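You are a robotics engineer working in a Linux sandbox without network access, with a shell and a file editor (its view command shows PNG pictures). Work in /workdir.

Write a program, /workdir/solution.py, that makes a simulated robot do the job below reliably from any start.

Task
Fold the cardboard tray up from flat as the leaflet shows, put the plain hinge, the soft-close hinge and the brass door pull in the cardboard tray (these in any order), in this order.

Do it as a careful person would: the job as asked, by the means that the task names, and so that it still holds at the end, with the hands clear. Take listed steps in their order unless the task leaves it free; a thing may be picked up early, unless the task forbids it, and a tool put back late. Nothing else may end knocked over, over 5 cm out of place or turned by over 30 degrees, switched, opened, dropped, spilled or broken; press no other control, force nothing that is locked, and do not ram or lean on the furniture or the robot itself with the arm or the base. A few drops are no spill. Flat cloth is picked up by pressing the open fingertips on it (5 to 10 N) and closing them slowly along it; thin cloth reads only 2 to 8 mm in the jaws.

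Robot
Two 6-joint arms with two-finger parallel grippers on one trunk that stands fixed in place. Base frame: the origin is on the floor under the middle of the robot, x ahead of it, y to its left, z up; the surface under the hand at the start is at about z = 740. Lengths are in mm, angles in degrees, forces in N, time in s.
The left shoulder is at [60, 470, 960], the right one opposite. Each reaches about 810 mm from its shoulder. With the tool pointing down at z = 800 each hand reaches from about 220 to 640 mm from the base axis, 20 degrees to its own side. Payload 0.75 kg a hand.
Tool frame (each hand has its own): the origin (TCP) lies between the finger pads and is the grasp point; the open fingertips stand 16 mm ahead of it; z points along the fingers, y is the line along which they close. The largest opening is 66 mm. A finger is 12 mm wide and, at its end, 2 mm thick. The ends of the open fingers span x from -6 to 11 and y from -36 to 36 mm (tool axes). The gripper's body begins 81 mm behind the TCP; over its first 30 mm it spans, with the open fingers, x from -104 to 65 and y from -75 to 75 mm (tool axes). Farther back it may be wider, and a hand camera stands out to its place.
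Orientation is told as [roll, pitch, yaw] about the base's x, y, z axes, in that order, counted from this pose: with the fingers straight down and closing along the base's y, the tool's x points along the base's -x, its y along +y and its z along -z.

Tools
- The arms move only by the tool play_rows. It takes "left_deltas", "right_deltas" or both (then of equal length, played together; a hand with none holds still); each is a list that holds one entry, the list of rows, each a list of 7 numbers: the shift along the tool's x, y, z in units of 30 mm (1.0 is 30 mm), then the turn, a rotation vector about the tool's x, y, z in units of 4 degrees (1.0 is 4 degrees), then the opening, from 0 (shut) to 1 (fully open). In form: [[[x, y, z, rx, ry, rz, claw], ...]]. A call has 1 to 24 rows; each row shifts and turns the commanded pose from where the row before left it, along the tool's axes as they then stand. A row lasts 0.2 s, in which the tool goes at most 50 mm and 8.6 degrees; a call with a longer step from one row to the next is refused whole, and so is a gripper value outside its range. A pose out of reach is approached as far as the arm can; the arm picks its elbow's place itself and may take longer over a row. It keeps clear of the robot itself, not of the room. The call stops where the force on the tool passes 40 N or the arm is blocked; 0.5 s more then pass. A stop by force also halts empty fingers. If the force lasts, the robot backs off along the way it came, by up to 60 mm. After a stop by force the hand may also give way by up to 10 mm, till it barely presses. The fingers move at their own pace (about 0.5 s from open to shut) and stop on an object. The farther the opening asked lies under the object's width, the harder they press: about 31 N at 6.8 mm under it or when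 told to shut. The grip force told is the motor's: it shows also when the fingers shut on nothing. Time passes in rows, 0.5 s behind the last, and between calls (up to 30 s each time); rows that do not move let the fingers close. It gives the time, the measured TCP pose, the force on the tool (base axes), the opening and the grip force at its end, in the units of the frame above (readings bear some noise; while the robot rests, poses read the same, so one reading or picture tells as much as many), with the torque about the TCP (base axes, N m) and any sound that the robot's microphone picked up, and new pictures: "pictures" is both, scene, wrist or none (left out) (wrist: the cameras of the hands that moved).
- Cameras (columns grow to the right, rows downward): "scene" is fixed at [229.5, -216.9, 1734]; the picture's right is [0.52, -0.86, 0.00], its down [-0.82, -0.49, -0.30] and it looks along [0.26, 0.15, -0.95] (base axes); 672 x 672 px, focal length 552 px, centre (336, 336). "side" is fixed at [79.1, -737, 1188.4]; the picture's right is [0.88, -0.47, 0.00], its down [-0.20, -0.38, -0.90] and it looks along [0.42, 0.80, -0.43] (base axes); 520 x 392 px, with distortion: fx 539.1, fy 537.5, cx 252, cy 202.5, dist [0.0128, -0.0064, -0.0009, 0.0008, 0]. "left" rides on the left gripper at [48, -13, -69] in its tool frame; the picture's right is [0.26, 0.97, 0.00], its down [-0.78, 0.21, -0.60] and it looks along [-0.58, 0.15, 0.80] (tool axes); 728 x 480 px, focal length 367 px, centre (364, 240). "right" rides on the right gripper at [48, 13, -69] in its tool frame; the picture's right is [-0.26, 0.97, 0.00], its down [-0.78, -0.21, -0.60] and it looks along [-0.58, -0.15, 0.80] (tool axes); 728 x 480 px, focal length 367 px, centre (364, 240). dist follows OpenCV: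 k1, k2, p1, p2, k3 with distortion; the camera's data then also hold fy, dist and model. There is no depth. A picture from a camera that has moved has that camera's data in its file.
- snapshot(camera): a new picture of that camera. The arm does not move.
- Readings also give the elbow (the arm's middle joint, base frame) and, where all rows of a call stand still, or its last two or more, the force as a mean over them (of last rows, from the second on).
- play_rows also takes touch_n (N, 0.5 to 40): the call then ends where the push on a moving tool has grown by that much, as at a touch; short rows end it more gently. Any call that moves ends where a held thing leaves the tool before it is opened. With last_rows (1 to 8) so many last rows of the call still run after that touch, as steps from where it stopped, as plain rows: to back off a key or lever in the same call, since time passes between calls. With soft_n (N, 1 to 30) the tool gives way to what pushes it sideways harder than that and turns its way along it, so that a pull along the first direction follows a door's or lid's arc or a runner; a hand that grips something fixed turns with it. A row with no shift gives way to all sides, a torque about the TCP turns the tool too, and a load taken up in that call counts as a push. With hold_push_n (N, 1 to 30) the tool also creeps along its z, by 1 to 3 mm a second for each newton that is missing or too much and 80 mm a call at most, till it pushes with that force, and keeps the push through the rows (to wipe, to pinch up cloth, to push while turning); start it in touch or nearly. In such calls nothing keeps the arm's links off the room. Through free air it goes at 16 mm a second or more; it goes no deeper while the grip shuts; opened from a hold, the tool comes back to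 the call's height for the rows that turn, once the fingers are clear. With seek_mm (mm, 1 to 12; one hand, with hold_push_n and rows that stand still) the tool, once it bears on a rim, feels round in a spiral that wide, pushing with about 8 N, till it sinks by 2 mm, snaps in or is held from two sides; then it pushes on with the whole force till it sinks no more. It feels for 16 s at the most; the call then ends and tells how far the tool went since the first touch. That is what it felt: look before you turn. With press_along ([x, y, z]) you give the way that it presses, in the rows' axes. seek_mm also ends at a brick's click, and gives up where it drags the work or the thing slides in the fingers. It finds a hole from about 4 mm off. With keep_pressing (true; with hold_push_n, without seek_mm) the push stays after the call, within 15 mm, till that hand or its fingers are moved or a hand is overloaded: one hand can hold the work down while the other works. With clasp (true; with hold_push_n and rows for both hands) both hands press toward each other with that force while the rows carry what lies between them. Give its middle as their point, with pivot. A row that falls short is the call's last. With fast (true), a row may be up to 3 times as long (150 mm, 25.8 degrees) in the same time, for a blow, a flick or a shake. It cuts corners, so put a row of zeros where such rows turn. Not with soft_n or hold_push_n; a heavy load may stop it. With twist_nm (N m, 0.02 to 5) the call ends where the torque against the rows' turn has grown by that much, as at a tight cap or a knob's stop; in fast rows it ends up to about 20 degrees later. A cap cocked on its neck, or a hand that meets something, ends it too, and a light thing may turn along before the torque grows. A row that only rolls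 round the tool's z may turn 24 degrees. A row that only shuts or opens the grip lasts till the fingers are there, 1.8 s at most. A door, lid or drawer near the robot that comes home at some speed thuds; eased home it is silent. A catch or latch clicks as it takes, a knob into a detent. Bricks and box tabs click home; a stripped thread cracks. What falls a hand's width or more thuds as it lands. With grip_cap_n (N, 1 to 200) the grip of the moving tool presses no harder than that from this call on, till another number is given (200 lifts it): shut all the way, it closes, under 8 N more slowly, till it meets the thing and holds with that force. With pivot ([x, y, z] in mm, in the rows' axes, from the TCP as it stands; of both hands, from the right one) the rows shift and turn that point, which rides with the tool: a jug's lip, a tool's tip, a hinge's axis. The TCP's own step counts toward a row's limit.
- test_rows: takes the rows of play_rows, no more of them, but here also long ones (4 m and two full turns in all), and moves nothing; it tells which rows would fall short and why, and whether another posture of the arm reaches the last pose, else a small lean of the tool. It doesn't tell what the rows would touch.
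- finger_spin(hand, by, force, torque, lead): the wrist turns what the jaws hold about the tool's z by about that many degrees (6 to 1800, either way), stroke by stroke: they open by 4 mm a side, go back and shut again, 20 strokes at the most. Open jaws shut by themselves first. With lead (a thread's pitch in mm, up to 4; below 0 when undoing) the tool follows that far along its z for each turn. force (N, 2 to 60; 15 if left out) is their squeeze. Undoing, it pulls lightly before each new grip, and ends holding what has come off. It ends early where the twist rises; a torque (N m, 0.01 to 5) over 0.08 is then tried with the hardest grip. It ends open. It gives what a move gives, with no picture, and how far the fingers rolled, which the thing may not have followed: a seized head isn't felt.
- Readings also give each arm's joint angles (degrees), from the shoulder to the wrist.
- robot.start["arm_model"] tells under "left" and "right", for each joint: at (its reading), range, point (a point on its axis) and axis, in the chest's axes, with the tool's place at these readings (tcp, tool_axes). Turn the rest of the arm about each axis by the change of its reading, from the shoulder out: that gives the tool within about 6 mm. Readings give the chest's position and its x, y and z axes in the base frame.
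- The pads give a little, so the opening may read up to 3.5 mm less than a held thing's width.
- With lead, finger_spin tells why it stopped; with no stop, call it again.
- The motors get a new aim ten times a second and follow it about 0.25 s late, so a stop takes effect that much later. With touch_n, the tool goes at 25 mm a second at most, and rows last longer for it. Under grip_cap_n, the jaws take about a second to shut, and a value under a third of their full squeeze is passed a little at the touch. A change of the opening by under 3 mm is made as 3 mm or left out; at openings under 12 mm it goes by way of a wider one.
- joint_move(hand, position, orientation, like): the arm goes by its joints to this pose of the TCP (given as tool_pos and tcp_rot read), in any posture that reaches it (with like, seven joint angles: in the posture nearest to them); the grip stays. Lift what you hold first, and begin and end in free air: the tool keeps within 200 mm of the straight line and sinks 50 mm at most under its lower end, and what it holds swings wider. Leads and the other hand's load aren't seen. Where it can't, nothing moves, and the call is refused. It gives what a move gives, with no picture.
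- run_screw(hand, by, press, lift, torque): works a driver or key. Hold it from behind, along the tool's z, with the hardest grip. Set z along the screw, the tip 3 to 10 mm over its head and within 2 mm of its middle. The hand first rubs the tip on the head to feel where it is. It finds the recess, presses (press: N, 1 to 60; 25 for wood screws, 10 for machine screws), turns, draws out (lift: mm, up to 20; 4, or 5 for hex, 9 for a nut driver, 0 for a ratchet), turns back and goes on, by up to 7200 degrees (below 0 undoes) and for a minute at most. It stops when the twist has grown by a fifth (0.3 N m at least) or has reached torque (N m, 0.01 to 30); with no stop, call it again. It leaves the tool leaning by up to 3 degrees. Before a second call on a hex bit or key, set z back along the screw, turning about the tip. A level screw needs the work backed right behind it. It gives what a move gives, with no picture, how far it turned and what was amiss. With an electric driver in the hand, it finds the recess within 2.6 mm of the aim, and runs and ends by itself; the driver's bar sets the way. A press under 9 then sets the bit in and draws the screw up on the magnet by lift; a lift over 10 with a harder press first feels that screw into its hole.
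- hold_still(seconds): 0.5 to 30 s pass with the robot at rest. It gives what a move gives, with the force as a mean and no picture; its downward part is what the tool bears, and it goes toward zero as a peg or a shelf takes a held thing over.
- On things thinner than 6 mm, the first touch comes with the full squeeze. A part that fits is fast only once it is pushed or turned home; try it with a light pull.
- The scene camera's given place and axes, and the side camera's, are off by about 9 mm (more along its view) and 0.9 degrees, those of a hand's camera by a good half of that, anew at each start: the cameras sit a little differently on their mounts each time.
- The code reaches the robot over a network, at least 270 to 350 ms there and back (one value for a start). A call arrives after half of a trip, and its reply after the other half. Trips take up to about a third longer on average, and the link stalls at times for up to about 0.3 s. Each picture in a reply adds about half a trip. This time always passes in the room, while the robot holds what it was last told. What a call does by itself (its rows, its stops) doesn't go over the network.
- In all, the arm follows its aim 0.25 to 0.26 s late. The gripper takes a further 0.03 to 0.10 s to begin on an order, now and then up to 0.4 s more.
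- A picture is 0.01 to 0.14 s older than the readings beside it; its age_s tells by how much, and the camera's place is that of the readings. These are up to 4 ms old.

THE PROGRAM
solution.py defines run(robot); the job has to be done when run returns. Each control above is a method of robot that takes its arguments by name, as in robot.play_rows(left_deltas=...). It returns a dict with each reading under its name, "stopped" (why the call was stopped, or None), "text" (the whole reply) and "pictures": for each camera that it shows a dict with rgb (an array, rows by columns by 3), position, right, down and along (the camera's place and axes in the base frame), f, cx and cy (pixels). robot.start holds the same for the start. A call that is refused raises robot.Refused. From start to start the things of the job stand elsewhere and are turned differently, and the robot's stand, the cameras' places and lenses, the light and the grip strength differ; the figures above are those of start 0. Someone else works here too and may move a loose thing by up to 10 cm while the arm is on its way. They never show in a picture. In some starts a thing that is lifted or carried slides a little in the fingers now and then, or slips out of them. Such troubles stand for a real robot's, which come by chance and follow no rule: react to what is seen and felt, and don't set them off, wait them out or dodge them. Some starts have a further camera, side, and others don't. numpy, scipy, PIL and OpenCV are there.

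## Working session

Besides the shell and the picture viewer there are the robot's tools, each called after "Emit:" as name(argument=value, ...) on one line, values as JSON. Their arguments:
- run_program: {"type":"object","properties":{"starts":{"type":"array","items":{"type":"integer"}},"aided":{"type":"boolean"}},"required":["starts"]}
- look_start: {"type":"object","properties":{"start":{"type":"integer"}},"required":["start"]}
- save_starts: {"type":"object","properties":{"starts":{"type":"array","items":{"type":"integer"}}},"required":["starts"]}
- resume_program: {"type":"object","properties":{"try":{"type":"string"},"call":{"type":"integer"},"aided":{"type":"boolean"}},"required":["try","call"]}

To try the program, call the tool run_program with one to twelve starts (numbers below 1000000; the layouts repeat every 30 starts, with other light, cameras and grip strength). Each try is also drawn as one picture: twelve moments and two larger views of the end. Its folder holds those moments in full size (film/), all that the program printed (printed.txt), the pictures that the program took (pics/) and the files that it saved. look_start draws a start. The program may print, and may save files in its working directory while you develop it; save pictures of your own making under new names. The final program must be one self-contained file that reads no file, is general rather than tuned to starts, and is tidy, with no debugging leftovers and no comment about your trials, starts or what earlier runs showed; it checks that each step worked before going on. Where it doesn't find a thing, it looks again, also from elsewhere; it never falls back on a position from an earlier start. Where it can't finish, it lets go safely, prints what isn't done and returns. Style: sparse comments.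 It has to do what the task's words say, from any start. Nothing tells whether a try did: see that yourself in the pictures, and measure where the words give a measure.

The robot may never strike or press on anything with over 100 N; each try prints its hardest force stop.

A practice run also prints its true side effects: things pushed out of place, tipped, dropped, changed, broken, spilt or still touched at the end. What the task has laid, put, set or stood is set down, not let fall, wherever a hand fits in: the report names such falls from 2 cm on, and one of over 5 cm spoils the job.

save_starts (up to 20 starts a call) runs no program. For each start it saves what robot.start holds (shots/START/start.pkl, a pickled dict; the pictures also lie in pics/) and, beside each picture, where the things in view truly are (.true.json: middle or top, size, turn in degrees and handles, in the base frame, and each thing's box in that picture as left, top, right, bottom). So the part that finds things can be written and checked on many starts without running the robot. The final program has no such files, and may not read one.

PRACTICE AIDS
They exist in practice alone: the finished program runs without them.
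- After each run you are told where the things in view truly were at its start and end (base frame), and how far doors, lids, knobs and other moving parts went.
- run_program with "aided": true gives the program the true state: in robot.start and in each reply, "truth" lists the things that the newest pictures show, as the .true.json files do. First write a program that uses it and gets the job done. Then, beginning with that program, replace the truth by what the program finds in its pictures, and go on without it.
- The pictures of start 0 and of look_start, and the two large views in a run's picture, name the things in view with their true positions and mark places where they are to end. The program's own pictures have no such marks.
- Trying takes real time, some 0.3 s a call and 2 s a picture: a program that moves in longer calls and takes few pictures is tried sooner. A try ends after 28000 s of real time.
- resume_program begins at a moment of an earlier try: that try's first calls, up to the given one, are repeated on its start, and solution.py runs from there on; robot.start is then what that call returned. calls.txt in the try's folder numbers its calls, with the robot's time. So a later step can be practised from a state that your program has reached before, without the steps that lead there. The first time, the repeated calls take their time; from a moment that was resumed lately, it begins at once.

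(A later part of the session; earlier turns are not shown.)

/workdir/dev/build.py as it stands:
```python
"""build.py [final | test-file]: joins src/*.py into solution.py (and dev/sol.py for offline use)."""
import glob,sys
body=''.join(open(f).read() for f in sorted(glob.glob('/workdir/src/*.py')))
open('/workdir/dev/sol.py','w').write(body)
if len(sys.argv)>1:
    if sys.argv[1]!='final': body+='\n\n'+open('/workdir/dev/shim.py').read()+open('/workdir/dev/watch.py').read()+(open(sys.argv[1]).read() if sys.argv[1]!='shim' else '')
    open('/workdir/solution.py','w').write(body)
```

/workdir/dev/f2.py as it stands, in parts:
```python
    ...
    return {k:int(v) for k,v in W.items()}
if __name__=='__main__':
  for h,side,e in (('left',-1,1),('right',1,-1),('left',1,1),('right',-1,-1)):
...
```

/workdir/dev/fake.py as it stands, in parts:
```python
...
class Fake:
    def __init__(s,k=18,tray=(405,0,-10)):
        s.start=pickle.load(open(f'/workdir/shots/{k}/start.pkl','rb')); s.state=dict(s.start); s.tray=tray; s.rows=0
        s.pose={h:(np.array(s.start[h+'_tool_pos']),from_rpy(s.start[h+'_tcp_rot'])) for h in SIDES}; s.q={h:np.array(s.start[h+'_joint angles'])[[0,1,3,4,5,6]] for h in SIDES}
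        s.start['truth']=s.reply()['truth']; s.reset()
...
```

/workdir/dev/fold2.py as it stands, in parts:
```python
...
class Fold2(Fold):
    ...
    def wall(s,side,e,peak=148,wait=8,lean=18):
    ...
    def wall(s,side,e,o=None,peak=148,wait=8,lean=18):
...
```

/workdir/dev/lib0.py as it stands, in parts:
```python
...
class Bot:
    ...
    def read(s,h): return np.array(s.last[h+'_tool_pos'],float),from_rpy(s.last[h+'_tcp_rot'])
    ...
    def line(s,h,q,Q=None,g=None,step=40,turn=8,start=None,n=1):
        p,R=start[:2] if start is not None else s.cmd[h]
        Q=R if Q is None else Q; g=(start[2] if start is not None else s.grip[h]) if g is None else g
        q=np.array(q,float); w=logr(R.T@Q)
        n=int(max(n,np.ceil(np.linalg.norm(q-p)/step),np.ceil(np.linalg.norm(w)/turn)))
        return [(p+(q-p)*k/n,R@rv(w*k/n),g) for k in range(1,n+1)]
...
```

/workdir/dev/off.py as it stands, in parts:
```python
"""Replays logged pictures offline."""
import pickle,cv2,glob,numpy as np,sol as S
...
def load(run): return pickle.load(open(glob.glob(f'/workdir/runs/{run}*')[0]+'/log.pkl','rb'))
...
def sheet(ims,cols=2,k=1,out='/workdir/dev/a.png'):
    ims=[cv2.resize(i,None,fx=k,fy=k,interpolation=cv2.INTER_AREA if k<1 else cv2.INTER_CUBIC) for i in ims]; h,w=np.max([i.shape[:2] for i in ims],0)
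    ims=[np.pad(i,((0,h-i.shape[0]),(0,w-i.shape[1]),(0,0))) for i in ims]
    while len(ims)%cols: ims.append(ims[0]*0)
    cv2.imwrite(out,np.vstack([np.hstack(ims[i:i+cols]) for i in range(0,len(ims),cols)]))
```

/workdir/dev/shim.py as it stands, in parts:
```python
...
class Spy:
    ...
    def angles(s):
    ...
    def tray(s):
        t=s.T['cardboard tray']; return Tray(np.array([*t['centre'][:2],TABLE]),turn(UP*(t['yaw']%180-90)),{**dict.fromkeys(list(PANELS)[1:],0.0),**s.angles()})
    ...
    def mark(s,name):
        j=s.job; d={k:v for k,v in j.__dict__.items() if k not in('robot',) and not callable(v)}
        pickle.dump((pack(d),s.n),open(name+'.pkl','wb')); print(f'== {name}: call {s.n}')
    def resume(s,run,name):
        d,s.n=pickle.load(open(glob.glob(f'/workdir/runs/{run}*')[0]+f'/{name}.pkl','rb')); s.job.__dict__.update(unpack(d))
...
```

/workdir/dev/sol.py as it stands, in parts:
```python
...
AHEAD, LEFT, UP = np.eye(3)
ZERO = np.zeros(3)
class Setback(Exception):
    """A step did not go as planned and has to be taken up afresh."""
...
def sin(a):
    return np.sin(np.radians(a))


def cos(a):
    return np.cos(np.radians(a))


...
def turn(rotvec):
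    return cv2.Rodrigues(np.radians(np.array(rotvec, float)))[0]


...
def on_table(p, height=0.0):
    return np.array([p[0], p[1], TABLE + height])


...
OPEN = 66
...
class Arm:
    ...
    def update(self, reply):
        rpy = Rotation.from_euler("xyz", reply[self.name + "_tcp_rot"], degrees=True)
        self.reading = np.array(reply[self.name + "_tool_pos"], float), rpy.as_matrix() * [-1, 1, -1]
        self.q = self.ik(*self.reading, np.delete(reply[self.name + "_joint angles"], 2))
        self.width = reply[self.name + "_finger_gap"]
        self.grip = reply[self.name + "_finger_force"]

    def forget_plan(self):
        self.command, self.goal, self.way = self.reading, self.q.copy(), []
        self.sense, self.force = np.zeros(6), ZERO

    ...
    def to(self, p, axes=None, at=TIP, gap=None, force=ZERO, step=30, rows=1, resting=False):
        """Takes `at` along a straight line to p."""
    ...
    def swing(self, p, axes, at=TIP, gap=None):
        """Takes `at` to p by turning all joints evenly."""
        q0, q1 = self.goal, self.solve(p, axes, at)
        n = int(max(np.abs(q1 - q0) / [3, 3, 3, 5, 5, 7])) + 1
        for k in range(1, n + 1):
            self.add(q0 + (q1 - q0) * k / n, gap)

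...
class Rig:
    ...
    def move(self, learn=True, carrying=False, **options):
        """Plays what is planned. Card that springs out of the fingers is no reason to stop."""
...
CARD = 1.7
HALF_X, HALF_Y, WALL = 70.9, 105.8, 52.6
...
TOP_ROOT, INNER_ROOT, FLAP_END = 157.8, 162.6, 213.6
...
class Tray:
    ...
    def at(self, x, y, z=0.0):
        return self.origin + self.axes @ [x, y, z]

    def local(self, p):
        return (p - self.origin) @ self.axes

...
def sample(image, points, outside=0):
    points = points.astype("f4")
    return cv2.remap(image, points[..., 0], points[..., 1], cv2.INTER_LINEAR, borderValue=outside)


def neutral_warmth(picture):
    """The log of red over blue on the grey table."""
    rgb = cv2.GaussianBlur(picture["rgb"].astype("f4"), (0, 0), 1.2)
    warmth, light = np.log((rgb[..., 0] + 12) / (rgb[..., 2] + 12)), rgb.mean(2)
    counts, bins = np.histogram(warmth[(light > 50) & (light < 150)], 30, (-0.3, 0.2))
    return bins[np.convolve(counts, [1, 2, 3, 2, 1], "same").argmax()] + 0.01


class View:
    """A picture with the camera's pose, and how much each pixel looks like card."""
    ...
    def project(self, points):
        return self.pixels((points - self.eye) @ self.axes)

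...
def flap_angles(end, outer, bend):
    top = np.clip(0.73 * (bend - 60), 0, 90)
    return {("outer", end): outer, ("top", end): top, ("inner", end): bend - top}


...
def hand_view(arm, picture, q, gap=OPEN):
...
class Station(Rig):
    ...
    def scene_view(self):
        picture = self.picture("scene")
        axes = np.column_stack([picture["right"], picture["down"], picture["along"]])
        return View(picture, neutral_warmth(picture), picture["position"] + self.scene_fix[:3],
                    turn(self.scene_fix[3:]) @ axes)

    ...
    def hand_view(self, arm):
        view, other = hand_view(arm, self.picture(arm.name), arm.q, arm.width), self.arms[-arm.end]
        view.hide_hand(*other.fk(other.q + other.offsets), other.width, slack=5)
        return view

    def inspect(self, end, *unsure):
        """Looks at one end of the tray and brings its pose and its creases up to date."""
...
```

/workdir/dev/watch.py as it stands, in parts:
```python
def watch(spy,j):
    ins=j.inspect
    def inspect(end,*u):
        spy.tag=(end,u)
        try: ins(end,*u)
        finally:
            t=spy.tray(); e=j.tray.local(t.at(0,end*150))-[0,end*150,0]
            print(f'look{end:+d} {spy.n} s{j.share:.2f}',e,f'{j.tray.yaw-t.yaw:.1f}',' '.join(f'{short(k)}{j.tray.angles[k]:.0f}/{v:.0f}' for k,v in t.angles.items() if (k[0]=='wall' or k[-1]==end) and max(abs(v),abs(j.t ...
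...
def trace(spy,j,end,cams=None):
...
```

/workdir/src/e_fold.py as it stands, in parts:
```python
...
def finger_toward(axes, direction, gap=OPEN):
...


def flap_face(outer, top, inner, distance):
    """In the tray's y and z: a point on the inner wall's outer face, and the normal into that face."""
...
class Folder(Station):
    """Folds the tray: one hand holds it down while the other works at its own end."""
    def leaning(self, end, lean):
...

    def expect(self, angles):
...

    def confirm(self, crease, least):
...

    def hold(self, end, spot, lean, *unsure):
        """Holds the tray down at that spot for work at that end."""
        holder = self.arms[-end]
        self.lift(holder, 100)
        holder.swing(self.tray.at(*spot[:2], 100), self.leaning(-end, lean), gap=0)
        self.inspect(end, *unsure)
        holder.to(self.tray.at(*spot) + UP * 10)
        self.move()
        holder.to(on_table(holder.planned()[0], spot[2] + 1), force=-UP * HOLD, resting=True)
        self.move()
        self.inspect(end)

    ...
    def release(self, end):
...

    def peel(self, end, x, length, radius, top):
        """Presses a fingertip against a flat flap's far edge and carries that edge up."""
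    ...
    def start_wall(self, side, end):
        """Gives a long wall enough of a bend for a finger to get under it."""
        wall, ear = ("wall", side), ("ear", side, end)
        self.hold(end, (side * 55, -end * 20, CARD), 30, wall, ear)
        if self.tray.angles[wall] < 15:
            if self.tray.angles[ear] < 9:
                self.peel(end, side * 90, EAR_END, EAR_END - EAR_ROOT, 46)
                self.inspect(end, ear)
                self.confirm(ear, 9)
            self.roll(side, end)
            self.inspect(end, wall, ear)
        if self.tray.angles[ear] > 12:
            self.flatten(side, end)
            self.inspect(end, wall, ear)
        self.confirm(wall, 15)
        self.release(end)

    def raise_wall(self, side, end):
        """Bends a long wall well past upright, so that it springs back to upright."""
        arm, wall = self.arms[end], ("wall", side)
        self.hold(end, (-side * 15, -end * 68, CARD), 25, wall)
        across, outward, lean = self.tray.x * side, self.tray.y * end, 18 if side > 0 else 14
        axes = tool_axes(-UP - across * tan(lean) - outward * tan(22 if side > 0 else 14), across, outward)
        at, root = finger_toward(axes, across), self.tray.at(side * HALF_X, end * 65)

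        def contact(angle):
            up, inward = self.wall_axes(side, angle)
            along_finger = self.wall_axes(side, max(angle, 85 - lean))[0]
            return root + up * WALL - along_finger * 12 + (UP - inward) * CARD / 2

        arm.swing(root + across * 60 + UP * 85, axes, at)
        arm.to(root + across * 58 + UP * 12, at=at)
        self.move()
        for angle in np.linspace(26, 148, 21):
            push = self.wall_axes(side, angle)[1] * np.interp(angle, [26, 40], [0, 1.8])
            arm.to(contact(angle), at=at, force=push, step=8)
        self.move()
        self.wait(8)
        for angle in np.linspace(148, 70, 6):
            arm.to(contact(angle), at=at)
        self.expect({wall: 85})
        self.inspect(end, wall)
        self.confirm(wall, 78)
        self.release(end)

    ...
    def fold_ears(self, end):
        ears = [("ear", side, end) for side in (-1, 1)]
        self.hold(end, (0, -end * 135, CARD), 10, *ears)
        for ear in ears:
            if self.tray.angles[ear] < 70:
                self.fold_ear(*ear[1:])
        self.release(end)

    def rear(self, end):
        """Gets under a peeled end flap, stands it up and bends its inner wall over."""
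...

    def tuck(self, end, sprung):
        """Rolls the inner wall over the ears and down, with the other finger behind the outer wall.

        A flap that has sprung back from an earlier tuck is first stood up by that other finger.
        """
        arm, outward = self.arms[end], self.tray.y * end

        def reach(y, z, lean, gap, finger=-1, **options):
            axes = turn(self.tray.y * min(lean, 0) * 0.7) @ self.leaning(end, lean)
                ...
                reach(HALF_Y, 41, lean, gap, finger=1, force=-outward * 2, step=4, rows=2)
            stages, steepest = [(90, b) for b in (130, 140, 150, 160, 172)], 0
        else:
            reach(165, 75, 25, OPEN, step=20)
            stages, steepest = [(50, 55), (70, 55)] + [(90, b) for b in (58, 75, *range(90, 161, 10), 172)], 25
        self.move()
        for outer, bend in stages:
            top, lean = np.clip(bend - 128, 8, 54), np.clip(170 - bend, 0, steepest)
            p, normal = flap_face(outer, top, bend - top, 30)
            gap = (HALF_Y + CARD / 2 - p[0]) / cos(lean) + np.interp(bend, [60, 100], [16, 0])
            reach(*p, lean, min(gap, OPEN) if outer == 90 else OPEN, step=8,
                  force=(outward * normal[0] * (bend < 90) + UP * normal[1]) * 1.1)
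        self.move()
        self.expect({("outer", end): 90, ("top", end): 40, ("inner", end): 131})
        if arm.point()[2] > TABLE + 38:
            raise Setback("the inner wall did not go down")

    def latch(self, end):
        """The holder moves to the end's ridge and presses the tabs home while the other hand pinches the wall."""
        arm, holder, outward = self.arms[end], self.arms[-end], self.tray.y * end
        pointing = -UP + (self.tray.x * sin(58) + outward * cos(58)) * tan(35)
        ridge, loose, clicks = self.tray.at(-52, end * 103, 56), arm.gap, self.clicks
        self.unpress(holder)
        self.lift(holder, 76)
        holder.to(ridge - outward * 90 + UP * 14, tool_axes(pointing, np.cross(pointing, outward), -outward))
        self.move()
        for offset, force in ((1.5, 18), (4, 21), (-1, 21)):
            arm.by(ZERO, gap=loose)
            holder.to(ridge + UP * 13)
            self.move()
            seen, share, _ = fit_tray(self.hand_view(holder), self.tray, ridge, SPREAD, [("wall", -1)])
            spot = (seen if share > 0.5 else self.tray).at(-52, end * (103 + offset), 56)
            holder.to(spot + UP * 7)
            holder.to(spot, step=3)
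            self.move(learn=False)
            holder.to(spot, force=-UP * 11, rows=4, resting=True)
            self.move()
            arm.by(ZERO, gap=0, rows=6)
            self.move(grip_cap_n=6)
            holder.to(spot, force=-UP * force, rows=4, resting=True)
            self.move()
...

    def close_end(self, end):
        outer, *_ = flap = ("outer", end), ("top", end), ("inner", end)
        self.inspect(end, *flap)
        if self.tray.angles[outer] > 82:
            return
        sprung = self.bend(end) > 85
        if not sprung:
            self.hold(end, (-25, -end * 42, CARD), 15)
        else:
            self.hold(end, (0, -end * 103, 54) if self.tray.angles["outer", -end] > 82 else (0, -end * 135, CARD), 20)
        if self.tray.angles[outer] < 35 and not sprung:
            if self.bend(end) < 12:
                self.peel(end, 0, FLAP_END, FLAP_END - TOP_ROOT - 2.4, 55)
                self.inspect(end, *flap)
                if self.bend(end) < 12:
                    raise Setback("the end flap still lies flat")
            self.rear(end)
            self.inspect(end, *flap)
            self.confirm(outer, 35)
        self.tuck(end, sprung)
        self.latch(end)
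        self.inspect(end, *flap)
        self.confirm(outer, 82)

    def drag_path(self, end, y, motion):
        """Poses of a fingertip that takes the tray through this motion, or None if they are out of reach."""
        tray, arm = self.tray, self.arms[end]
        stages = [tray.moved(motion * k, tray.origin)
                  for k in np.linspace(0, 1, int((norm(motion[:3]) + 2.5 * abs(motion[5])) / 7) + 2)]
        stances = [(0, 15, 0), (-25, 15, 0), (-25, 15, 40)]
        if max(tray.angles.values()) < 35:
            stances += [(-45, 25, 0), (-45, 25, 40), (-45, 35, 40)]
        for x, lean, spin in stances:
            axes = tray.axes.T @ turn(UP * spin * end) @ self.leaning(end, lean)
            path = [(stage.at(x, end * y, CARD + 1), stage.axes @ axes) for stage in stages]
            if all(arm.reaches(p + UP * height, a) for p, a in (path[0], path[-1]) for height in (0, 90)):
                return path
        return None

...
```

Emit:
resume_program(try="047_start18", call=251, aided=true)

```text
start 18: the program ran to its end; ended at 737 s after 12 calls; force stops 0; side effects: fittings right side is still touched; fittings right roll is still touched; fittings right inner is still touched; picture: runs/051_start18/film.png
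truly, at the start (base frame, mm): cardboard tray middle [444.0, -6.0, 741.0], turned -80.0 degrees; plain hinge middle [343.0, -306.0, 750.0], turned -1.0 degrees; cardboard tray inside top [448.0, -5.0, 742.0], turned -80.0 degrees; soft-close hinge middle [554.0, -272.0, 754.0], turned -169.0 degrees; brass door pull middle [368.0, 429.0, 754.0], turned -5.0 degrees; cardboard tray right front ear middle [374.0, -156.0, 741.0], turned to 0.0 degrees (shut 90.0, open 0.0); cardboard tray right outer wall middle [467.0, -136.0, 741.0], turned to 0.0 degrees (shut 90.0, open 0.0); cardboard tray right wall top middle [472.0, -164.0, 741.0], turned to 0.0 degrees (shut 90.0, open 0.0); cardboard tray left front ear middle [326.0, 110.0, 741.0], turned to 0.0 degrees (shut 90.0, open 0.0); cardboard tray right inner wall middle [477.0, -191.0, 741.0], turned to 0.0 degrees (shut 90.0, open 0.0); cardboard tray left outer wall middle [421.0, 124.0, 741.0], turned to 0.0 degrees (shut 90.0, open 0.0); cardboard tray left wall top middle [416.0, 152.0, 741.0], turned to 0.0 degrees (shut 90.0, open 0.0); cardboard tray front wall middle [349.0, -23.0, 741.0], turned to 0.0 degrees (shut 90.0, open 0.0); cardboard tray left inner wall middle [411.0, 179.0, 741.0], turned to 0.0 degrees (shut 90.0, open 0.0); cardboard tray right back ear middle [562.0, -122.0, 741.0], turned to 0.0 degrees (shut 90.0, open 0.0); cardboard tray left back ear middle [515.0, 144.0, 741.0], turned to 0.0 degrees (shut 90.0, open 0.0)
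truly, at the end (base frame, mm): cardboard tray middle [396.0, 11.0, 744.0], turned -94.0 degrees; plain hinge middle [343.0, -306.0, 750.0], turned -1.0 degrees; cardboard tray inside top [400.0, 11.0, 744.0], turned -94.0 degrees; soft-close hinge middle [560.0, -269.0, 754.0], turned -173.0 degrees; brass door pull middle [368.0, 429.0, 754.0], turned -5.0 degrees; cardboard tray left wall top middle [405.0, 114.0, 796.0], turned to 85.6 degrees (shut 90.0, open 0.0); cardboard tray right back ear middle [430.0, -96.0, 768.0], turned to 88.8 degrees (shut 90.0, open 0.0); cardboard tray left inner wall middle [403.0, 112.0, 770.0], turned to 93.6 degrees (shut 90.0, open 0.0); cardboard tray right inner wall middle [391.0, -93.0, 795.0], turned to 107.3 degrees (shut 90.0, open 0.0); cardboard tray right wall top middle [389.0, -118.0, 793.0], turned to 8.8 degrees (shut 90.0, open 0.0); cardboard tray right outer wall middle [389.0, -106.0, 767.0], turned to 64.5 degrees (shut 90.0, open 0.0); cardboard tray left front ear middle [363.0, 117.0, 771.0], turned to 89.6 degrees (shut 90.0, open 0.0); cardboard tray right front ear middle [350.0, -90.0, 771.0], turned to 89.0 degrees (shut 90.0, open 0.0); cardboard tray back wall middle [469.0, 6.0, 767.0], turned to 87.5 degrees (shut 90.0, open 0.0); cardboard tray front wall middle [325.0, 16.0, 772.0], turned to 87.5 degrees (shut 90.0, open 0.0); leaflet middle [728.0, 80.0, 873.0], turned -80.0 degrees
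truly, parts that move: cardboard tray right front ear turns from 90 (shut) to 0 (open) degrees: 0 at the start, 0 to 90.1 on the way, 89 at the end; cardboard tray right outer wall turns from 90 (shut) to 0 (open) degrees: 0 at the start, 0 to 66.6 on the way, 64.5 at the end; cardboard tray right wall top turns from 90 (shut) to 0 (open) degrees: 0 at the start, 0 to 31.4 on the way, 8.8 at the end; cardboard tray left front ear turns from 90 (shut) to 0 (open) degrees: 0 at the start, 0 to 90 on the way, 89.6 at the end; cardboard tray right inner wall turns from 90 (shut) to 0 (open) degrees: 0 at the start, 0 to 107.3 on the way, 107.3 at the end; cardboard tray left outer wall turns from 90 (shut) to 0 (open) degrees: 0 at the start, 0 to 90.5 on the way, 90.5 at the end; cardboard tray left wall top turns from 90 (shut) to 0 (open) degrees: 0 at the start, 0 to 85.9 on the way, 85.6 at the end; cardboard tray front wall turns from 90 (shut) to 0 (open) degrees: 0 at the start, 0 to 87.5 on the way, 87.5 at the end
look-1 253 s0.95 [-4.2  1.1 -0.1] 0.1 w-85/88 w+88/87 e--93/89 e+-93/89 o-53/52 t-50/31 i-78/74
look-1 255 s0.96 [-4.9 -0.9 -0.1] -0.0 w-84/88 w+88/87 e--93/89 e+-93/89 o-52/52 t-48/31 i-76/74
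look-1 258 s0.98 [-4.1 -1.7  0.2] -0.1 w-84/88 w+87/87 e--93/89 e+-93/89 o-51/52 t-46/31 i-74/74
    262 [67, 8, 106] in [45.5 63.8 44.8] out [ 44.5 116.   44. ] w 52.2 30.6 hold [  -2.5 -118.8   39. ] tray [-6.2 96.5  0.2]
    264 [64, 9, 107] in [43.2 67.1 42.9] out [ 43.8 119.3  41.5] w 52.2 30.1 hold [  -2.6 -118.8   38.8] tray [-6.1 98.6  0.2]
Traceback (most recent call last):
  File "solution.py", line 1201, in run
    try: test(spy)
         ~~~~^^^^^
  File "solution.py", line 1234, in test
    j.close_end(-1); spy.mark('s7')
    ~~~~~~~~~~~^^^^
  File "solution.py", line 1095, in close_end
    self.tuck(end, sprung)
    ~~~~~~~~~^^^^^^^^^^^^^
  File "solution.py", line 1232, in tuck
    def tuck(end,s): trace(spy,j,end,('right',)); tk(end,s)
                                                  ~~^^^^^^^
  File "solution.py", line 1038, in tuck
    raise Setback("the inner wall did not go down")
<run_path>.Setback: the inner wall did not go down
```

```bash
cd /workdir; python3 - <<'E'
s=open('src/e_fold.py').read()
s=s.replace('''            self.hold(end, (0, -end * 103, 54) if self.tray.angles["outer", -end] > 82 else (0, -end * 135, CARD), 20)
''','''            self.hold(end, (-40, -end * (45 if self.tray.angles["outer", -end] > 8 else 135)), 18)
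''').replace("(-25, -end * 42, CARD)","(-25, -end * 42)").replace("-end * 20, CARD), 30","-end * 20), 30").replace("-end * 68, CARD), 25","-end * 68), 25").replace("(0, -end * 135, CARD), 10","(0, -end * 135), 10")
s=s.replace("self.tray.at(*spot[:2], 100)","self.tray.at(*spot, 100)").replace("self.tray.at(*spot) + UP * 10","self.tray.at(*spot, 12)").replace("spot[2] + 1","CARD + 1")
open('src/e_fold.py','w').write(s)
E
cd dev; cat > x3.py <<'E'
def test(spy):
    j=spy.job=Folder(spy); j.failures=0; watch(spy,j)
    spy.resume('047_start18','s6'); spy.n=252
    for a in j.arms.values(): a.update(spy.start); a.forget_plan(); a.gap=66
    j.expect(flap_angles(-1,52,105)); end=-1
    j.hold(end,(-40,45),18); trace(spy,j,end,('right',))
    self=j; arm, outward = self.arms[end], self.tray.y * end
    def reach(y, z, lean, gap, finger=-1, **options):
        axes = self.leaning(end, lean)
        arm.to(self.tray.at(45, end * y, z), axes, finger_toward(axes, outward * finger, gap), gap, **options)
    axes = self.leaning(end, 0)
    arm.swing(self.tray.at(45, end * 175, 125), axes, finger_toward(axes, -outward))
    reach(146,90,0,66,1); reach(146,33,0,66,1,step=10); j.move()
    reach(125,40,0,66,1,step=6); j.move()
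    reach(HALF_Y,42,0,66,1,step=6,force=-outward*2); j.move()
    reach(HALF_Y,44,-8,66,1,step=6,force=-outward*2); j.move()
    for g in (56,46,38): reach(HALF_Y,44,-8,g,1,step=6,force=-outward*2); j.move()
    reach(HALF_Y,41,0,26,1,step=6,force=-outward*2); j.move()
E
python3 build.py x3.py
```

```text
(no output)
```

Emit:
resume_program(try="047_start18", call=251, aided=true)

```text
start 18: the program ran to its end; ended at 739 s after 21 calls; force stops 0; side effects: fittings is still touched; fittings right side is still touched; fittings right roll is still touched; fittings right inner is still touched; picture: runs/052_start18/film.png
truly, at the start (base frame, mm): cardboard tray middle [444.0, -6.0, 741.0], turned -80.0 degrees; plain hinge middle [343.0, -306.0, 750.0], turned -1.0 degrees; cardboard tray inside top [448.0, -5.0, 742.0], turned -80.0 degrees; soft-close hinge middle [554.0, -272.0, 754.0], turned -169.0 degrees; brass door pull middle [368.0, 429.0, 754.0], turned -5.0 degrees; cardboard tray right front ear middle [374.0, -156.0, 741.0], turned to 0.0 degrees (shut 90.0, open 0.0); cardboard tray right outer wall middle [467.0, -136.0, 741.0], turned to 0.0 degrees (shut 90.0, open 0.0); cardboard tray right wall top middle [472.0, -164.0, 741.0], turned to 0.0 degrees (shut 90.0, open 0.0); cardboard tray left front ear middle [326.0, 110.0, 741.0], turned to 0.0 degrees (shut 90.0, open 0.0); cardboard tray right inner wall middle [477.0, -191.0, 741.0], turned to 0.0 degrees (shut 90.0, open 0.0); cardboard tray left outer wall middle [421.0, 124.0, 741.0], turned to 0.0 degrees (shut 90.0, open 0.0); cardboard tray left wall top middle [416.0, 152.0, 741.0], turned to 0.0 degrees (shut 90.0, open 0.0); cardboard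 tray front wall middle [349.0, -23.0, 741.0], turned to 0.0 degrees (shut 90.0, open 0.0); cardboard tray left inner wall middle [411.0, 179.0, 741.0], turned to 0.0 degrees (shut 90.0, open 0.0); cardboard tray right back ear middle [562.0, -122.0, 741.0], turned to 0.0 degrees (shut 90.0, open 0.0); cardboard tray left back ear middle [515.0, 144.0, 741.0], turned to 0.0 degrees (shut 90.0, open 0.0)
truly, at the end (base frame, mm): cardboard tray middle [407.0, 4.0, 741.0], turned -97.0 degrees; plain hinge middle [343.0, -306.0, 750.0], turned -1.0 degrees; cardboard tray inside top [411.0, 4.0, 742.0], turned -97.0 degrees; soft-close hinge middle [560.0, -269.0, 754.0], turned -173.0 degrees; brass door pull middle [368.0, 429.0, 754.0], turned -5.0 degrees; cardboard tray right back ear middle [436.0, -102.0, 767.0], turned to 92.4 degrees (shut 90.0, open 0.0); cardboard tray right inner wall middle [397.0, -87.0, 794.0], turned to 110.3 degrees (shut 90.0, open 0.0); cardboard tray left front ear middle [379.0, 112.0, 767.0], turned to 89.6 degrees (shut 90.0, open 0.0); cardboard tray right wall top middle [394.0, -111.0, 794.0], turned to -2.1 degrees (shut 90.0, open 0.0); cardboard tray right outer wall middle [394.0, -106.0, 767.0], turned to 78.8 degrees (shut 90.0, open 0.0); cardboard tray left inner wall middle [419.0, 105.0, 768.0], turned to 93.4 degrees (shut 90.0, open 0.0); cardboard tray front wall middle [336.0, 13.0, 767.0], turned to 87.5 degrees (shut 90.0, open 0.0); cardboard tray left wall top middle [419.0, 107.0, 793.0], turned to 85.8 degrees (shut 90.0, open 0.0); cardboard tray right front ear middle [355.0, -92.0, 767.0], turned to 93.3 degrees (shut 90.0, open 0.0); cardboard tray back wall middle [479.0, -4.0, 767.0], turned to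 87.4 degrees (shut 90.0, open 0.0); leaflet middle [728.0, 80.0, 873.0], turned -80.0 degrees
truly, parts that move: cardboard tray right front ear turns from 90 (shut) to 0 (open) degrees: 0 at the start, 0 to 96.1 on the way, 93.3 at the end; cardboard tray right outer wall turns from 90 (shut) to 0 (open) degrees: 0 at the start, 0 to 90.6 on the way, 78.8 at the end; cardboard tray right wall top turns from 90 (shut) to 0 (open) degrees: 0 at the start, -2.1 to 31.4 on the way, -2.1 at the end; cardboard tray left front ear turns from 90 (shut) to 0 (open) degrees: 0 at the start, 0 to 89.6 on the way, 89.6 at the end; cardboard tray right inner wall turns from 90 (shut) to 0 (open) degrees: 0 at the start, 0 to 110.4 on the way, 110.3 at the end; cardboard tray left outer wall turns from 90 (shut) to 0 (open) degrees: 0 at the start, 0 to 89.5 on the way, 89.5 at the end; cardboard tray left wall top turns from 90 (shut) to 0 (open) degrees: 0 at the start, 0 to 85.9 on the way, 85.8 at the end; cardboard tray front wall turns from 90 (shut) to 0 (open) degrees: 0 at the start, 0 to 87.6 on the way, 87.5 at the end
look-1 254 s1.00 [-2.6 -1.9  0. ] -0.1 w-86/88 w+86/87 e--93/89 e+-93/89 o-51/52 t-33/31 i-73/74
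look-1 257 s1.00 [-2.9 -2.6  0. ] -0.1 w-86/88 w+86/87 e--93/89 e+-93/89 o-50/52 t-33/31 i-73/74
    259 [52, 31, 74] in [50.  81.1 41.6] out [ 49.7 147.   41. ] w 65.9 0.0 hold [-39.4 -50.4   2.6] tray [ -3.  107.6   0. ]
    261 [67, 31, 74] in [47.8 62.8 40.8] out [ 47.3 128.7  40.9] w 65.9 0.0 hold [-39.3 -50.4   2.6] tray [ -2.  107.4   0. ]
    263 [90, 31, 74] in [43.3 41.4 42.3] out [ 43.  107.3  42.4] w 65.9 0.2 hold [-39.2 -50.6   2.6] tray [ -2.1 106.4   0. ]
    265 [90, 31, 74] in [45.7 42.  33.4] out [ 45.3 107.3  42.2] w 65.9 0.1 hold [-38.7 -50.8   2.8] tray [  0.7 106.3   0. ]
    267 [91, 31, 74] in [45.8 50.2 31.9] out [ 45.8 105.9  39.6] w 56.2 1.3 hold [-37.9 -51.2   2.7] tray [  4.4 104.9   0. ]
    269 [86, 0, 109] in [46.1 58.8 32.8] out [ 46.3 108.3  39.5] w 50.0 19.8 hold [-37.7 -51.5   2.7] tray [  4.2 103.9   0. ]
    271 [85, 0, 110] in [45.2 61.3 32.7] out [ 45.2 110.4  39.3] w 49.6 32.2 hold [-38.  -51.3   2.7] tray [  1.5 105.1   0. ]
    273 [79, -2, 110] in [45.  64.3 38.8] out [ 44.9 113.9  38.4] w 49.6 32.7 hold [-38.  -51.3   2.7] tray [  1.5 105.1   0. ]
```

```bash
cd /workdir; python3 - <<'E'
s=open('src/e_fold.py').read()
a=s.index('    def tuck(self, end, sprung):'); b=s.index('            p, normal = flap_face(outer, top, bend - top, 30)')
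s=s[:a]+'''    def tuck(self, end):
        """Rolls the inner wall over the ears and down, with the other finger behind the outer wall.

        A flap that has sprung back from an earlier tuck is first stood up by that other finger.
        """
        arm, outward, outer = self.arms[end], self.tray.y * end, self.tray.angles["outer", end]

        def reach(y, z, lean, gap, finger=-1, **options):
            axes = self.leaning(end, lean)
            arm.to(self.tray.at(45, end * y, z), axes, finger_toward(axes, outward * finger, gap), gap, **options)

        axes = self.leaning(end, 25)
        arm.swing(self.tray.at(45, end * 175, 125), axes, finger_toward(axes, -outward))
        stages = [(90, bend) for bend in (110, 120, 130, 140, 150, 160, 172)]
        if self.bend(end) < 85:
            reach(165, 75, 25, OPEN, step=20)
            stages = [(50, 55), (70, 55), (90, 58), (90, 75), (90, 90), (90, 100)] + stages
        else:
            behind = HALF_Y + 52 * cos(outer) + 8
            reach(behind, 90, 20, OPEN, finger=1)
            reach(behind, 52 * sin(outer) - 10, 20, OPEN, finger=1, step=10)
            reach(HALF_Y + 12, 41, 20, OPEN, finger=1, step=6)
            for gap in (OPEN, 58, 50, 42, 36):
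                reach(HALF_Y + 1, 41, 25, gap, finger=1, force=-outward * 1.5, step=4, rows=2)
        self.move()
        for outer, bend in stages:
            top, lean = np.clip(bend - 128, 8, 54), np.clip(170 - bend, 0, 25)
'''+s[b:]
a=s.index('    def close_end(self, end):'); b=s.index('    def drag_path(')
s=s[:a]+'''    def close_end(self, end):
        outer, *_ = flap = ("outer", end), ("top", end), ("inner", end)
        self.hold(end, (-25, -end * 42), 15, *flap)
        if self.tray.angles[outer] > 82:
            return self.release(end)
        if self.tray.angles[outer] < 35 and self.bend(end) < 85:
            if self.bend(end) < 12:
                self.peel(end, 0, FLAP_END, FLAP_END - TOP_ROOT - 2.4, 55)
                self.inspect(end, *flap)
                if self.bend(end) < 12:
                    raise Setback("the end flap still lies flat")
            self.rear(end)
            self.inspect(end, *flap)
            self.confirm(outer, 35)
        self.tuck(end)
        self.latch(end)
        self.inspect(end, *flap)
        self.confirm(outer, 82)

'''+s[b:]
open('src/e_fold.py','w').write(s)
E
cd dev; cat > x3.py <<'E'
def test(spy):
    j=spy.job=Folder(spy); j.failures=0; watch(spy,j)
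    spy.resume('047_start18','s6'); spy.n=252
    for a in j.arms.values(): a.update(spy.start); a.forget_plan(); a.gap=66
    j.expect(flap_angles(-1,52,105))
    tk=j.tuck
    def tuck(end): trace(spy,j,end,('right',)); tk(end)
    j.tuck=tuck
    j.close_end(-1); spy.mark('s7')
E
python3 build.py x3.py
```

```text
(no output)
```

Emit:
resume_program(try="047_start18", call=251, aided=true)

```text
start 18: the program ran to its end; ended at 769 s after 34 calls; force stops 0; side effects: none; picture: runs/053_start18/film.png
truly, at the start (base frame, mm): cardboard tray middle [444.0, -6.0, 741.0], turned -80.0 degrees; plain hinge middle [343.0, -306.0, 750.0], turned -1.0 degrees; cardboard tray inside top [448.0, -5.0, 742.0], turned -80.0 degrees; soft-close hinge middle [554.0, -272.0, 754.0], turned -169.0 degrees; brass door pull middle [368.0, 429.0, 754.0], turned -5.0 degrees; cardboard tray right front ear middle [374.0, -156.0, 741.0], turned to 0.0 degrees (shut 90.0, open 0.0); cardboard tray right outer wall middle [467.0, -136.0, 741.0], turned to 0.0 degrees (shut 90.0, open 0.0); cardboard tray right wall top middle [472.0, -164.0, 741.0], turned to 0.0 degrees (shut 90.0, open 0.0); cardboard tray left front ear middle [326.0, 110.0, 741.0], turned to 0.0 degrees (shut 90.0, open 0.0); cardboard tray right inner wall middle [477.0, -191.0, 741.0], turned to 0.0 degrees (shut 90.0, open 0.0); cardboard tray left outer wall middle [421.0, 124.0, 741.0], turned to 0.0 degrees (shut 90.0, open 0.0); cardboard tray left wall top middle [416.0, 152.0, 741.0], turned to 0.0 degrees (shut 90.0, open 0.0); cardboard tray front wall middle [349.0, -23.0, 741.0], turned to 0.0 degrees (shut 90.0, open 0.0); cardboard tray left inner wall middle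 [411.0, 179.0, 741.0], turned to 0.0 degrees (shut 90.0, open 0.0); cardboard tray right back ear middle [562.0, -122.0, 741.0], turned to 0.0 degrees (shut 90.0, open 0.0); cardboard tray left back ear middle [515.0, 144.0, 741.0], turned to 0.0 degrees (shut 90.0, open 0.0)
truly, at the end (base frame, mm): cardboard tray middle [407.0, 5.0, 741.0], turned -97.0 degrees; plain hinge middle [343.0, -306.0, 750.0], turned -1.0 degrees; cardboard tray inside top [411.0, 5.0, 742.0], turned -97.0 degrees; soft-close hinge middle [560.0, -269.0, 754.0], turned -173.0 degrees; brass door pull middle [368.0, 429.0, 754.0], turned -5.0 degrees; cardboard tray left wall top middle [420.0, 108.0, 793.0], turned to 85.7 degrees (shut 90.0, open 0.0); cardboard tray right wall top middle [394.0, -98.0, 793.0], turned to 86.7 degrees (shut 90.0, open 0.0); cardboard tray left outer wall middle [420.0, 110.0, 767.0], turned to 89.5 degrees (shut 90.0, open 0.0); cardboard tray right outer wall middle [394.0, -100.0, 767.0], turned to 89.5 degrees (shut 90.0, open 0.0); cardboard tray left inner wall middle [420.0, 105.0, 768.0], turned to 93.4 degrees (shut 90.0, open 0.0); cardboard tray right inner wall middle [395.0, -95.0, 768.0], turned to 92.5 degrees (shut 90.0, open 0.0); cardboard tray right front ear middle [355.0, -93.0, 766.0], turned to 89.6 degrees (shut 90.0, open 0.0); cardboard tray left back ear middle [459.0, 103.0, 766.0], turned to 89.6 degrees (shut 90.0, open 0.0); cardboard tray left front ear middle [381.0, 113.0, 766.0], turned to 89.6 degrees (shut 90.0, open 0.0); cardboard tray back wall middle [478.0, -4.0, 767.0], turned to 89.2 degrees (shut 90.0, open 0.0); cardboard tray front wall middle [336.0, 14.0, 767.0], turned to 89.2 degrees (shut 90.0, open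 0.0)
truly, parts that move: cardboard tray right front ear turns from 90 (shut) to 0 (open) degrees: 0 at the start, 0 to 93.3 on the way, 89.6 at the end; cardboard tray right outer wall turns from 90 (shut) to 0 (open) degrees: 0 at the start, 0 to 90.5 on the way, 89.5 at the end; cardboard tray right wall top turns from 90 (shut) to 0 (open) degrees: 0 at the start, 0 to 88.1 on the way, 86.7 at the end; cardboard tray left front ear turns from 90 (shut) to 0 (open) degrees: 0 at the start, 0 to 89.6 on the way, 89.6 at the end; cardboard tray right inner wall turns from 90 (shut) to 0 (open) degrees: 0 at the start, 0 to 123.5 on the way, 92.5 at the end; cardboard tray left outer wall turns from 90 (shut) to 0 (open) degrees: 0 at the start, 0 to 89.5 on the way, 89.5 at the end; cardboard tray left wall top turns from 90 (shut) to 0 (open) degrees: 0 at the start, 0 to 85.9 on the way, 85.7 at the end; cardboard tray front wall turns from 90 (shut) to 0 (open) degrees: 0 at the start, 0 to 89.2 on the way, 89.2 at the end
look-1 254 s1.00 [-2.5 -1.5 -0.1] -0.1 w-86/88 w+86/87 e--93/89 e+-93/89 o-51/52 t-35/31 i-72/74
look-1 257 s0.99 [-2.9 -1.2  0. ] -0.1 w-86/88 w+86/87 e--93/89 e+-93/89 o-51/52 t-35/31 i-72/74
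    261 [90, 31, 74] in [47.6 72.8 62.3] out [ 47.3 105.5  46.5] w 36.3 0.2 hold [-23.4 -47.4   2.5] tray [  1.7 104.8   0. ]
    263 [90, 47, 124] in [48.9 96.2 34.4] out [ 48.9 105.4  34.3] w 9.2 0.8 hold [-23.4 -47.3   2.5] tray [  1.7 104.8   0. ]
    266 [90, 47, 123] in [49.  95.9 34.3] out [ 49.  105.1  34.2] w 9.2 1.9 hold [-50.6   8.4  65. ] tray [  1.7 104.8   0. ]
    268 [90, 47, 123] in [49.1 95.8 34.2] out [ 49.1 105.   34.1] w 9.2 1.1 hold [-52.7 104.4  67.1] tray [  1.7 104.8   0. ]
    271 [90, 47, 123] in [49.1 95.8 34.1] out [ 49.1 105.   34. ] w 9.2 1.7 hold [-43.3 105.   58.8] tray [  1.7 104.8   0. ]
    273 [90, 73, 100] in [49.2 95.8 34.1] out [ 49.2 105.   34. ] w 9.2 0.6 hold [-43.8 102.5  55.9] tray [  1.7 104.8   0. ]
    275 [90, 77, 103] in [49.2 98.  33.1] out [ 49.3 104.3  33.1] w 6.3 6.6 hold [-43.9 102.2  55.5] tray [  1.7 104.8   0. ]
  > heard: click, click
    277 [90, 88, 93] in [48.8 97.9 32.5] out [ 48.8 104.2  32.5] w 6.3 7.8 hold [-44.7 101.2  54.7] tray [  1.5 103.8   0. ]
    279 [90, 88, 92] in [48.6 97.8 32.5] out [ 48.6 104.1  32.5] w 6.3 7.2 hold [-43.3  99.7  65.3] tray [  1.5 103.8   0. ]
    281 [90, 88, 92] in [48.6 97.9 32.5] out [ 48.6 104.2  32.5] w 6.3 7.6 hold [-43.5   7.9  77.2] tray [  1.5 103.8   0. ]
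    283 [90, 87, 92] in [42.6 72.  93.2] out [ 42.4 137.9  94. ] w 65.9 0.0 hold [-44.1   7.7  77.9] tray [  1.5 103.8   0. ]
    285 [90, 87, 92] in [ 32.4 199.2 115.5] out [-33.5 199.  115.5] w 65.9 0.0 hold [   0.3 -194.6  120.4] tray [  1.5 103.8   0. ]
look-1 286 s0.98 [-2.5 -0.6 -0.3] -0.2 w-88/89 w+88/89 e--93/90 e+-93/90 o-89/90 t-88/87 i-92/92
== s7: call 286
```

```bash
cd /workdir; python3 - <<'E'
s=open('src/e_fold.py').read()
s=s.replace('''            spot = (seen if share > 0.5 else self.tray).at(-52, end * (103 + offset), 56)
''','''            found = seen.at(*self.tray.local(ridge)) - ridge if share > 0.5 else ZERO
            spot = ridge + outward * (found @ outward + offset)
''').replace("self.tray.at(-52, end * 103, 56), arm.gap","self.tray.at(-53, end * 103, 56), arm.gap")
open('src/e_fold.py','w').write(s)
E
cd dev; python3 build.py; cat > o2.py <<'E'
from off import *
import json
def things(k,cam='scene'):
    d=json.load(open(f'/workdir/shots/{k}/pics/000_{cam}.true.json')); return {o['name']:o for o in (d if isinstance(d,list) else d['things'])}
def scene(k):
    p=pickle.load(open(f'/workdir/shots/{k}/start.pkl','rb'))['pictures']['scene']
    return S.View(p,S.neutral_warmth(p),np.array(p['position']),np.column_stack([p['right'],p['down'],p['along']]))
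if __name__=='__main__':
    ims=[]
    for k in range(30):
        v=scene(k); xs=np.arange(850,150,-3.5); ys=np.arange(620,-620,-3.5)
        g=np.stack([*np.meshgrid(xs,ys,indexing='ij'),np.full((len(xs),len(ys)),745)],-1)
        im=S.sample(v.rgb,v.project(g)).astype('u1')[...,::-1].copy(); cv2.putText(im,str(k),(2,14),0,.5,(0,255,255)); ims.append(im)
    sheet(ims,5)
    print(things(0)['plain hinge'])
E
python3 o2.py
```

```text
{'name': 'plain hinge', 'centre': [403.0, -289.0, 750.0], 'size': [100.0, 56.0, 21.0], 'yaw': 65.0, 'tilt': 0, 'foot_top_z': [740.0, 761.0], 'box': [400, 424, 447, 481]}
```

View /workdir/dev/a.png

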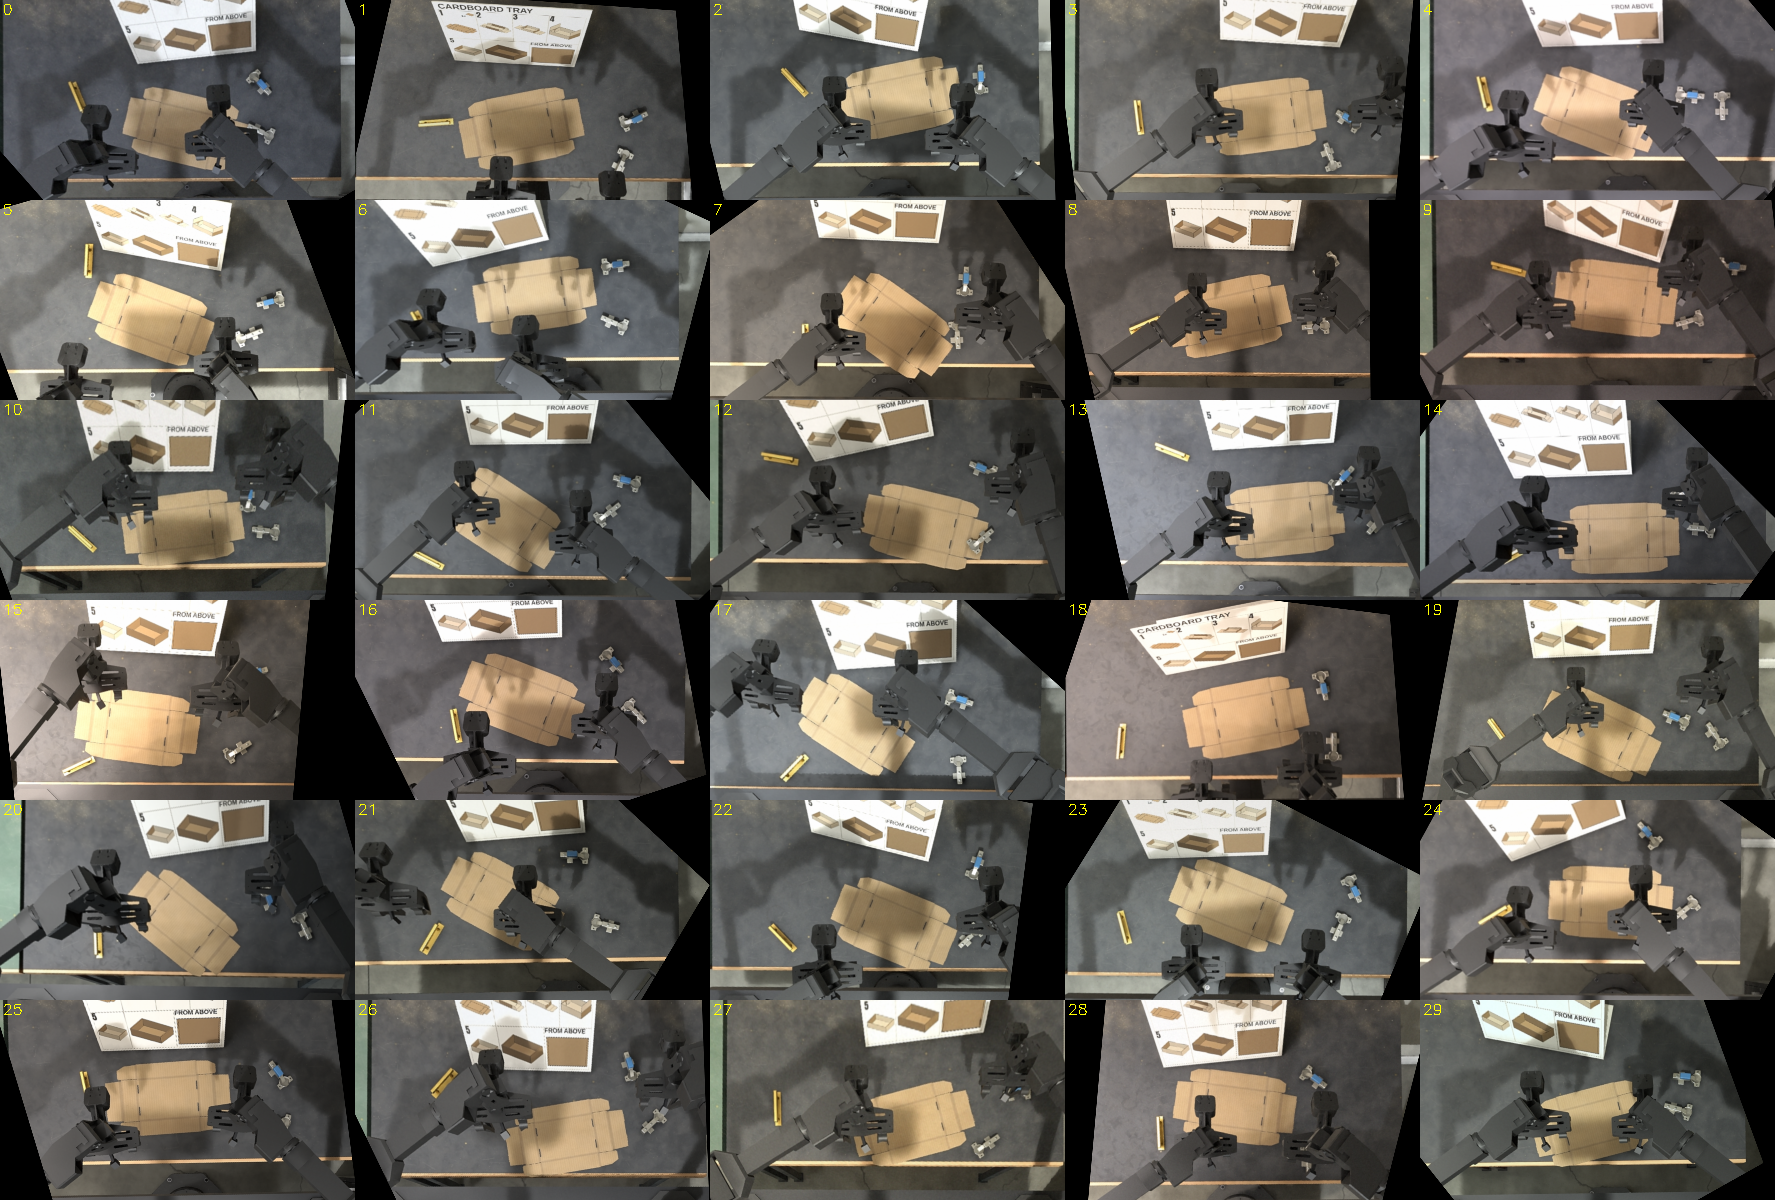

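```bash
cd /workdir/dev; cat > o3.py <<'E'
from o2 import *
ims=[]
for name in ('plain hinge','soft-close hinge','brass door pull'):
  for k in range(30):
    T=things(k).get(name)
    if not T: continue
    v=scene(k); b=T['box']; c=np.array([(b[0]+b[2])/2,(b[1]+b[3])/2]); im=cv2.getRectSubPix(v.rgb,(84,84),tuple(c)).astype('u1')[...,::-1].copy()
    im=cv2.resize(im,None,fx=1.5,fy=1.5,interpolation=cv2.INTER_CUBIC); cv2.putText(im,str(k),(2,14),0,.5,(0,255,255)); ims.append(im)
sheet(ims,14)
L=load('044_start18'); ims=[]
for l in L:
    if l['tag'] in l['T'] and l['cam']!='scene':
        e=1 if l['cam']=='left' else -1; j=job(l); v=S.hand_view(j.arms[e],pic(l),l['q'][e]); T=l['T'][l['tag']]
        R=S.turn(S.UP*T['yaw']); us=np.arange(-70,70,.25); vs=np.arange(-40,40,.25)
        h={'plain hinge':11,'soft-close hinge':11,'brass door pull':2}[l['tag']]
        g=S.on_table(T['centre'],h)+[3,0,0]+us[None,:,None]*R[:,0]+vs[:,None,None]*R[:,1]
        im=S.sample(v.rgb,v.project(g)).astype('u1')[...,::-1].copy()
        for u in range(-60,61,10): cv2.line(im,(280+u*4,0),(280+u*4,8+8*(u==0)),(0,255,0))
        for u in range(-30,31,10): cv2.line(im,(0,160+u*4),(8+8*(u==0),160+u*4),(0,255,0))
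        cv2.putText(im,str(((v.eye-S.on_table(T['centre']))@R).round()),(20,310),0,.5,(0,255,255)); ims.append(im)
sheet(ims,3,out='b.png')
E
python3 o3.py
```

```text
Traceback (most recent call last):
  File "/workdir/dev/o3.py", line 7, in <module>
    v=scene(k); b=T['box']; c=np.array([(b[0]+b[2])/2,(b[1]+b[3])/2]); im=cv2.getRectSubPix(v.rgb,(84,84),tuple(c)).astype('u1')[...,::-1].copy()
                  ~^^^^^^^
KeyError: 'box'
```

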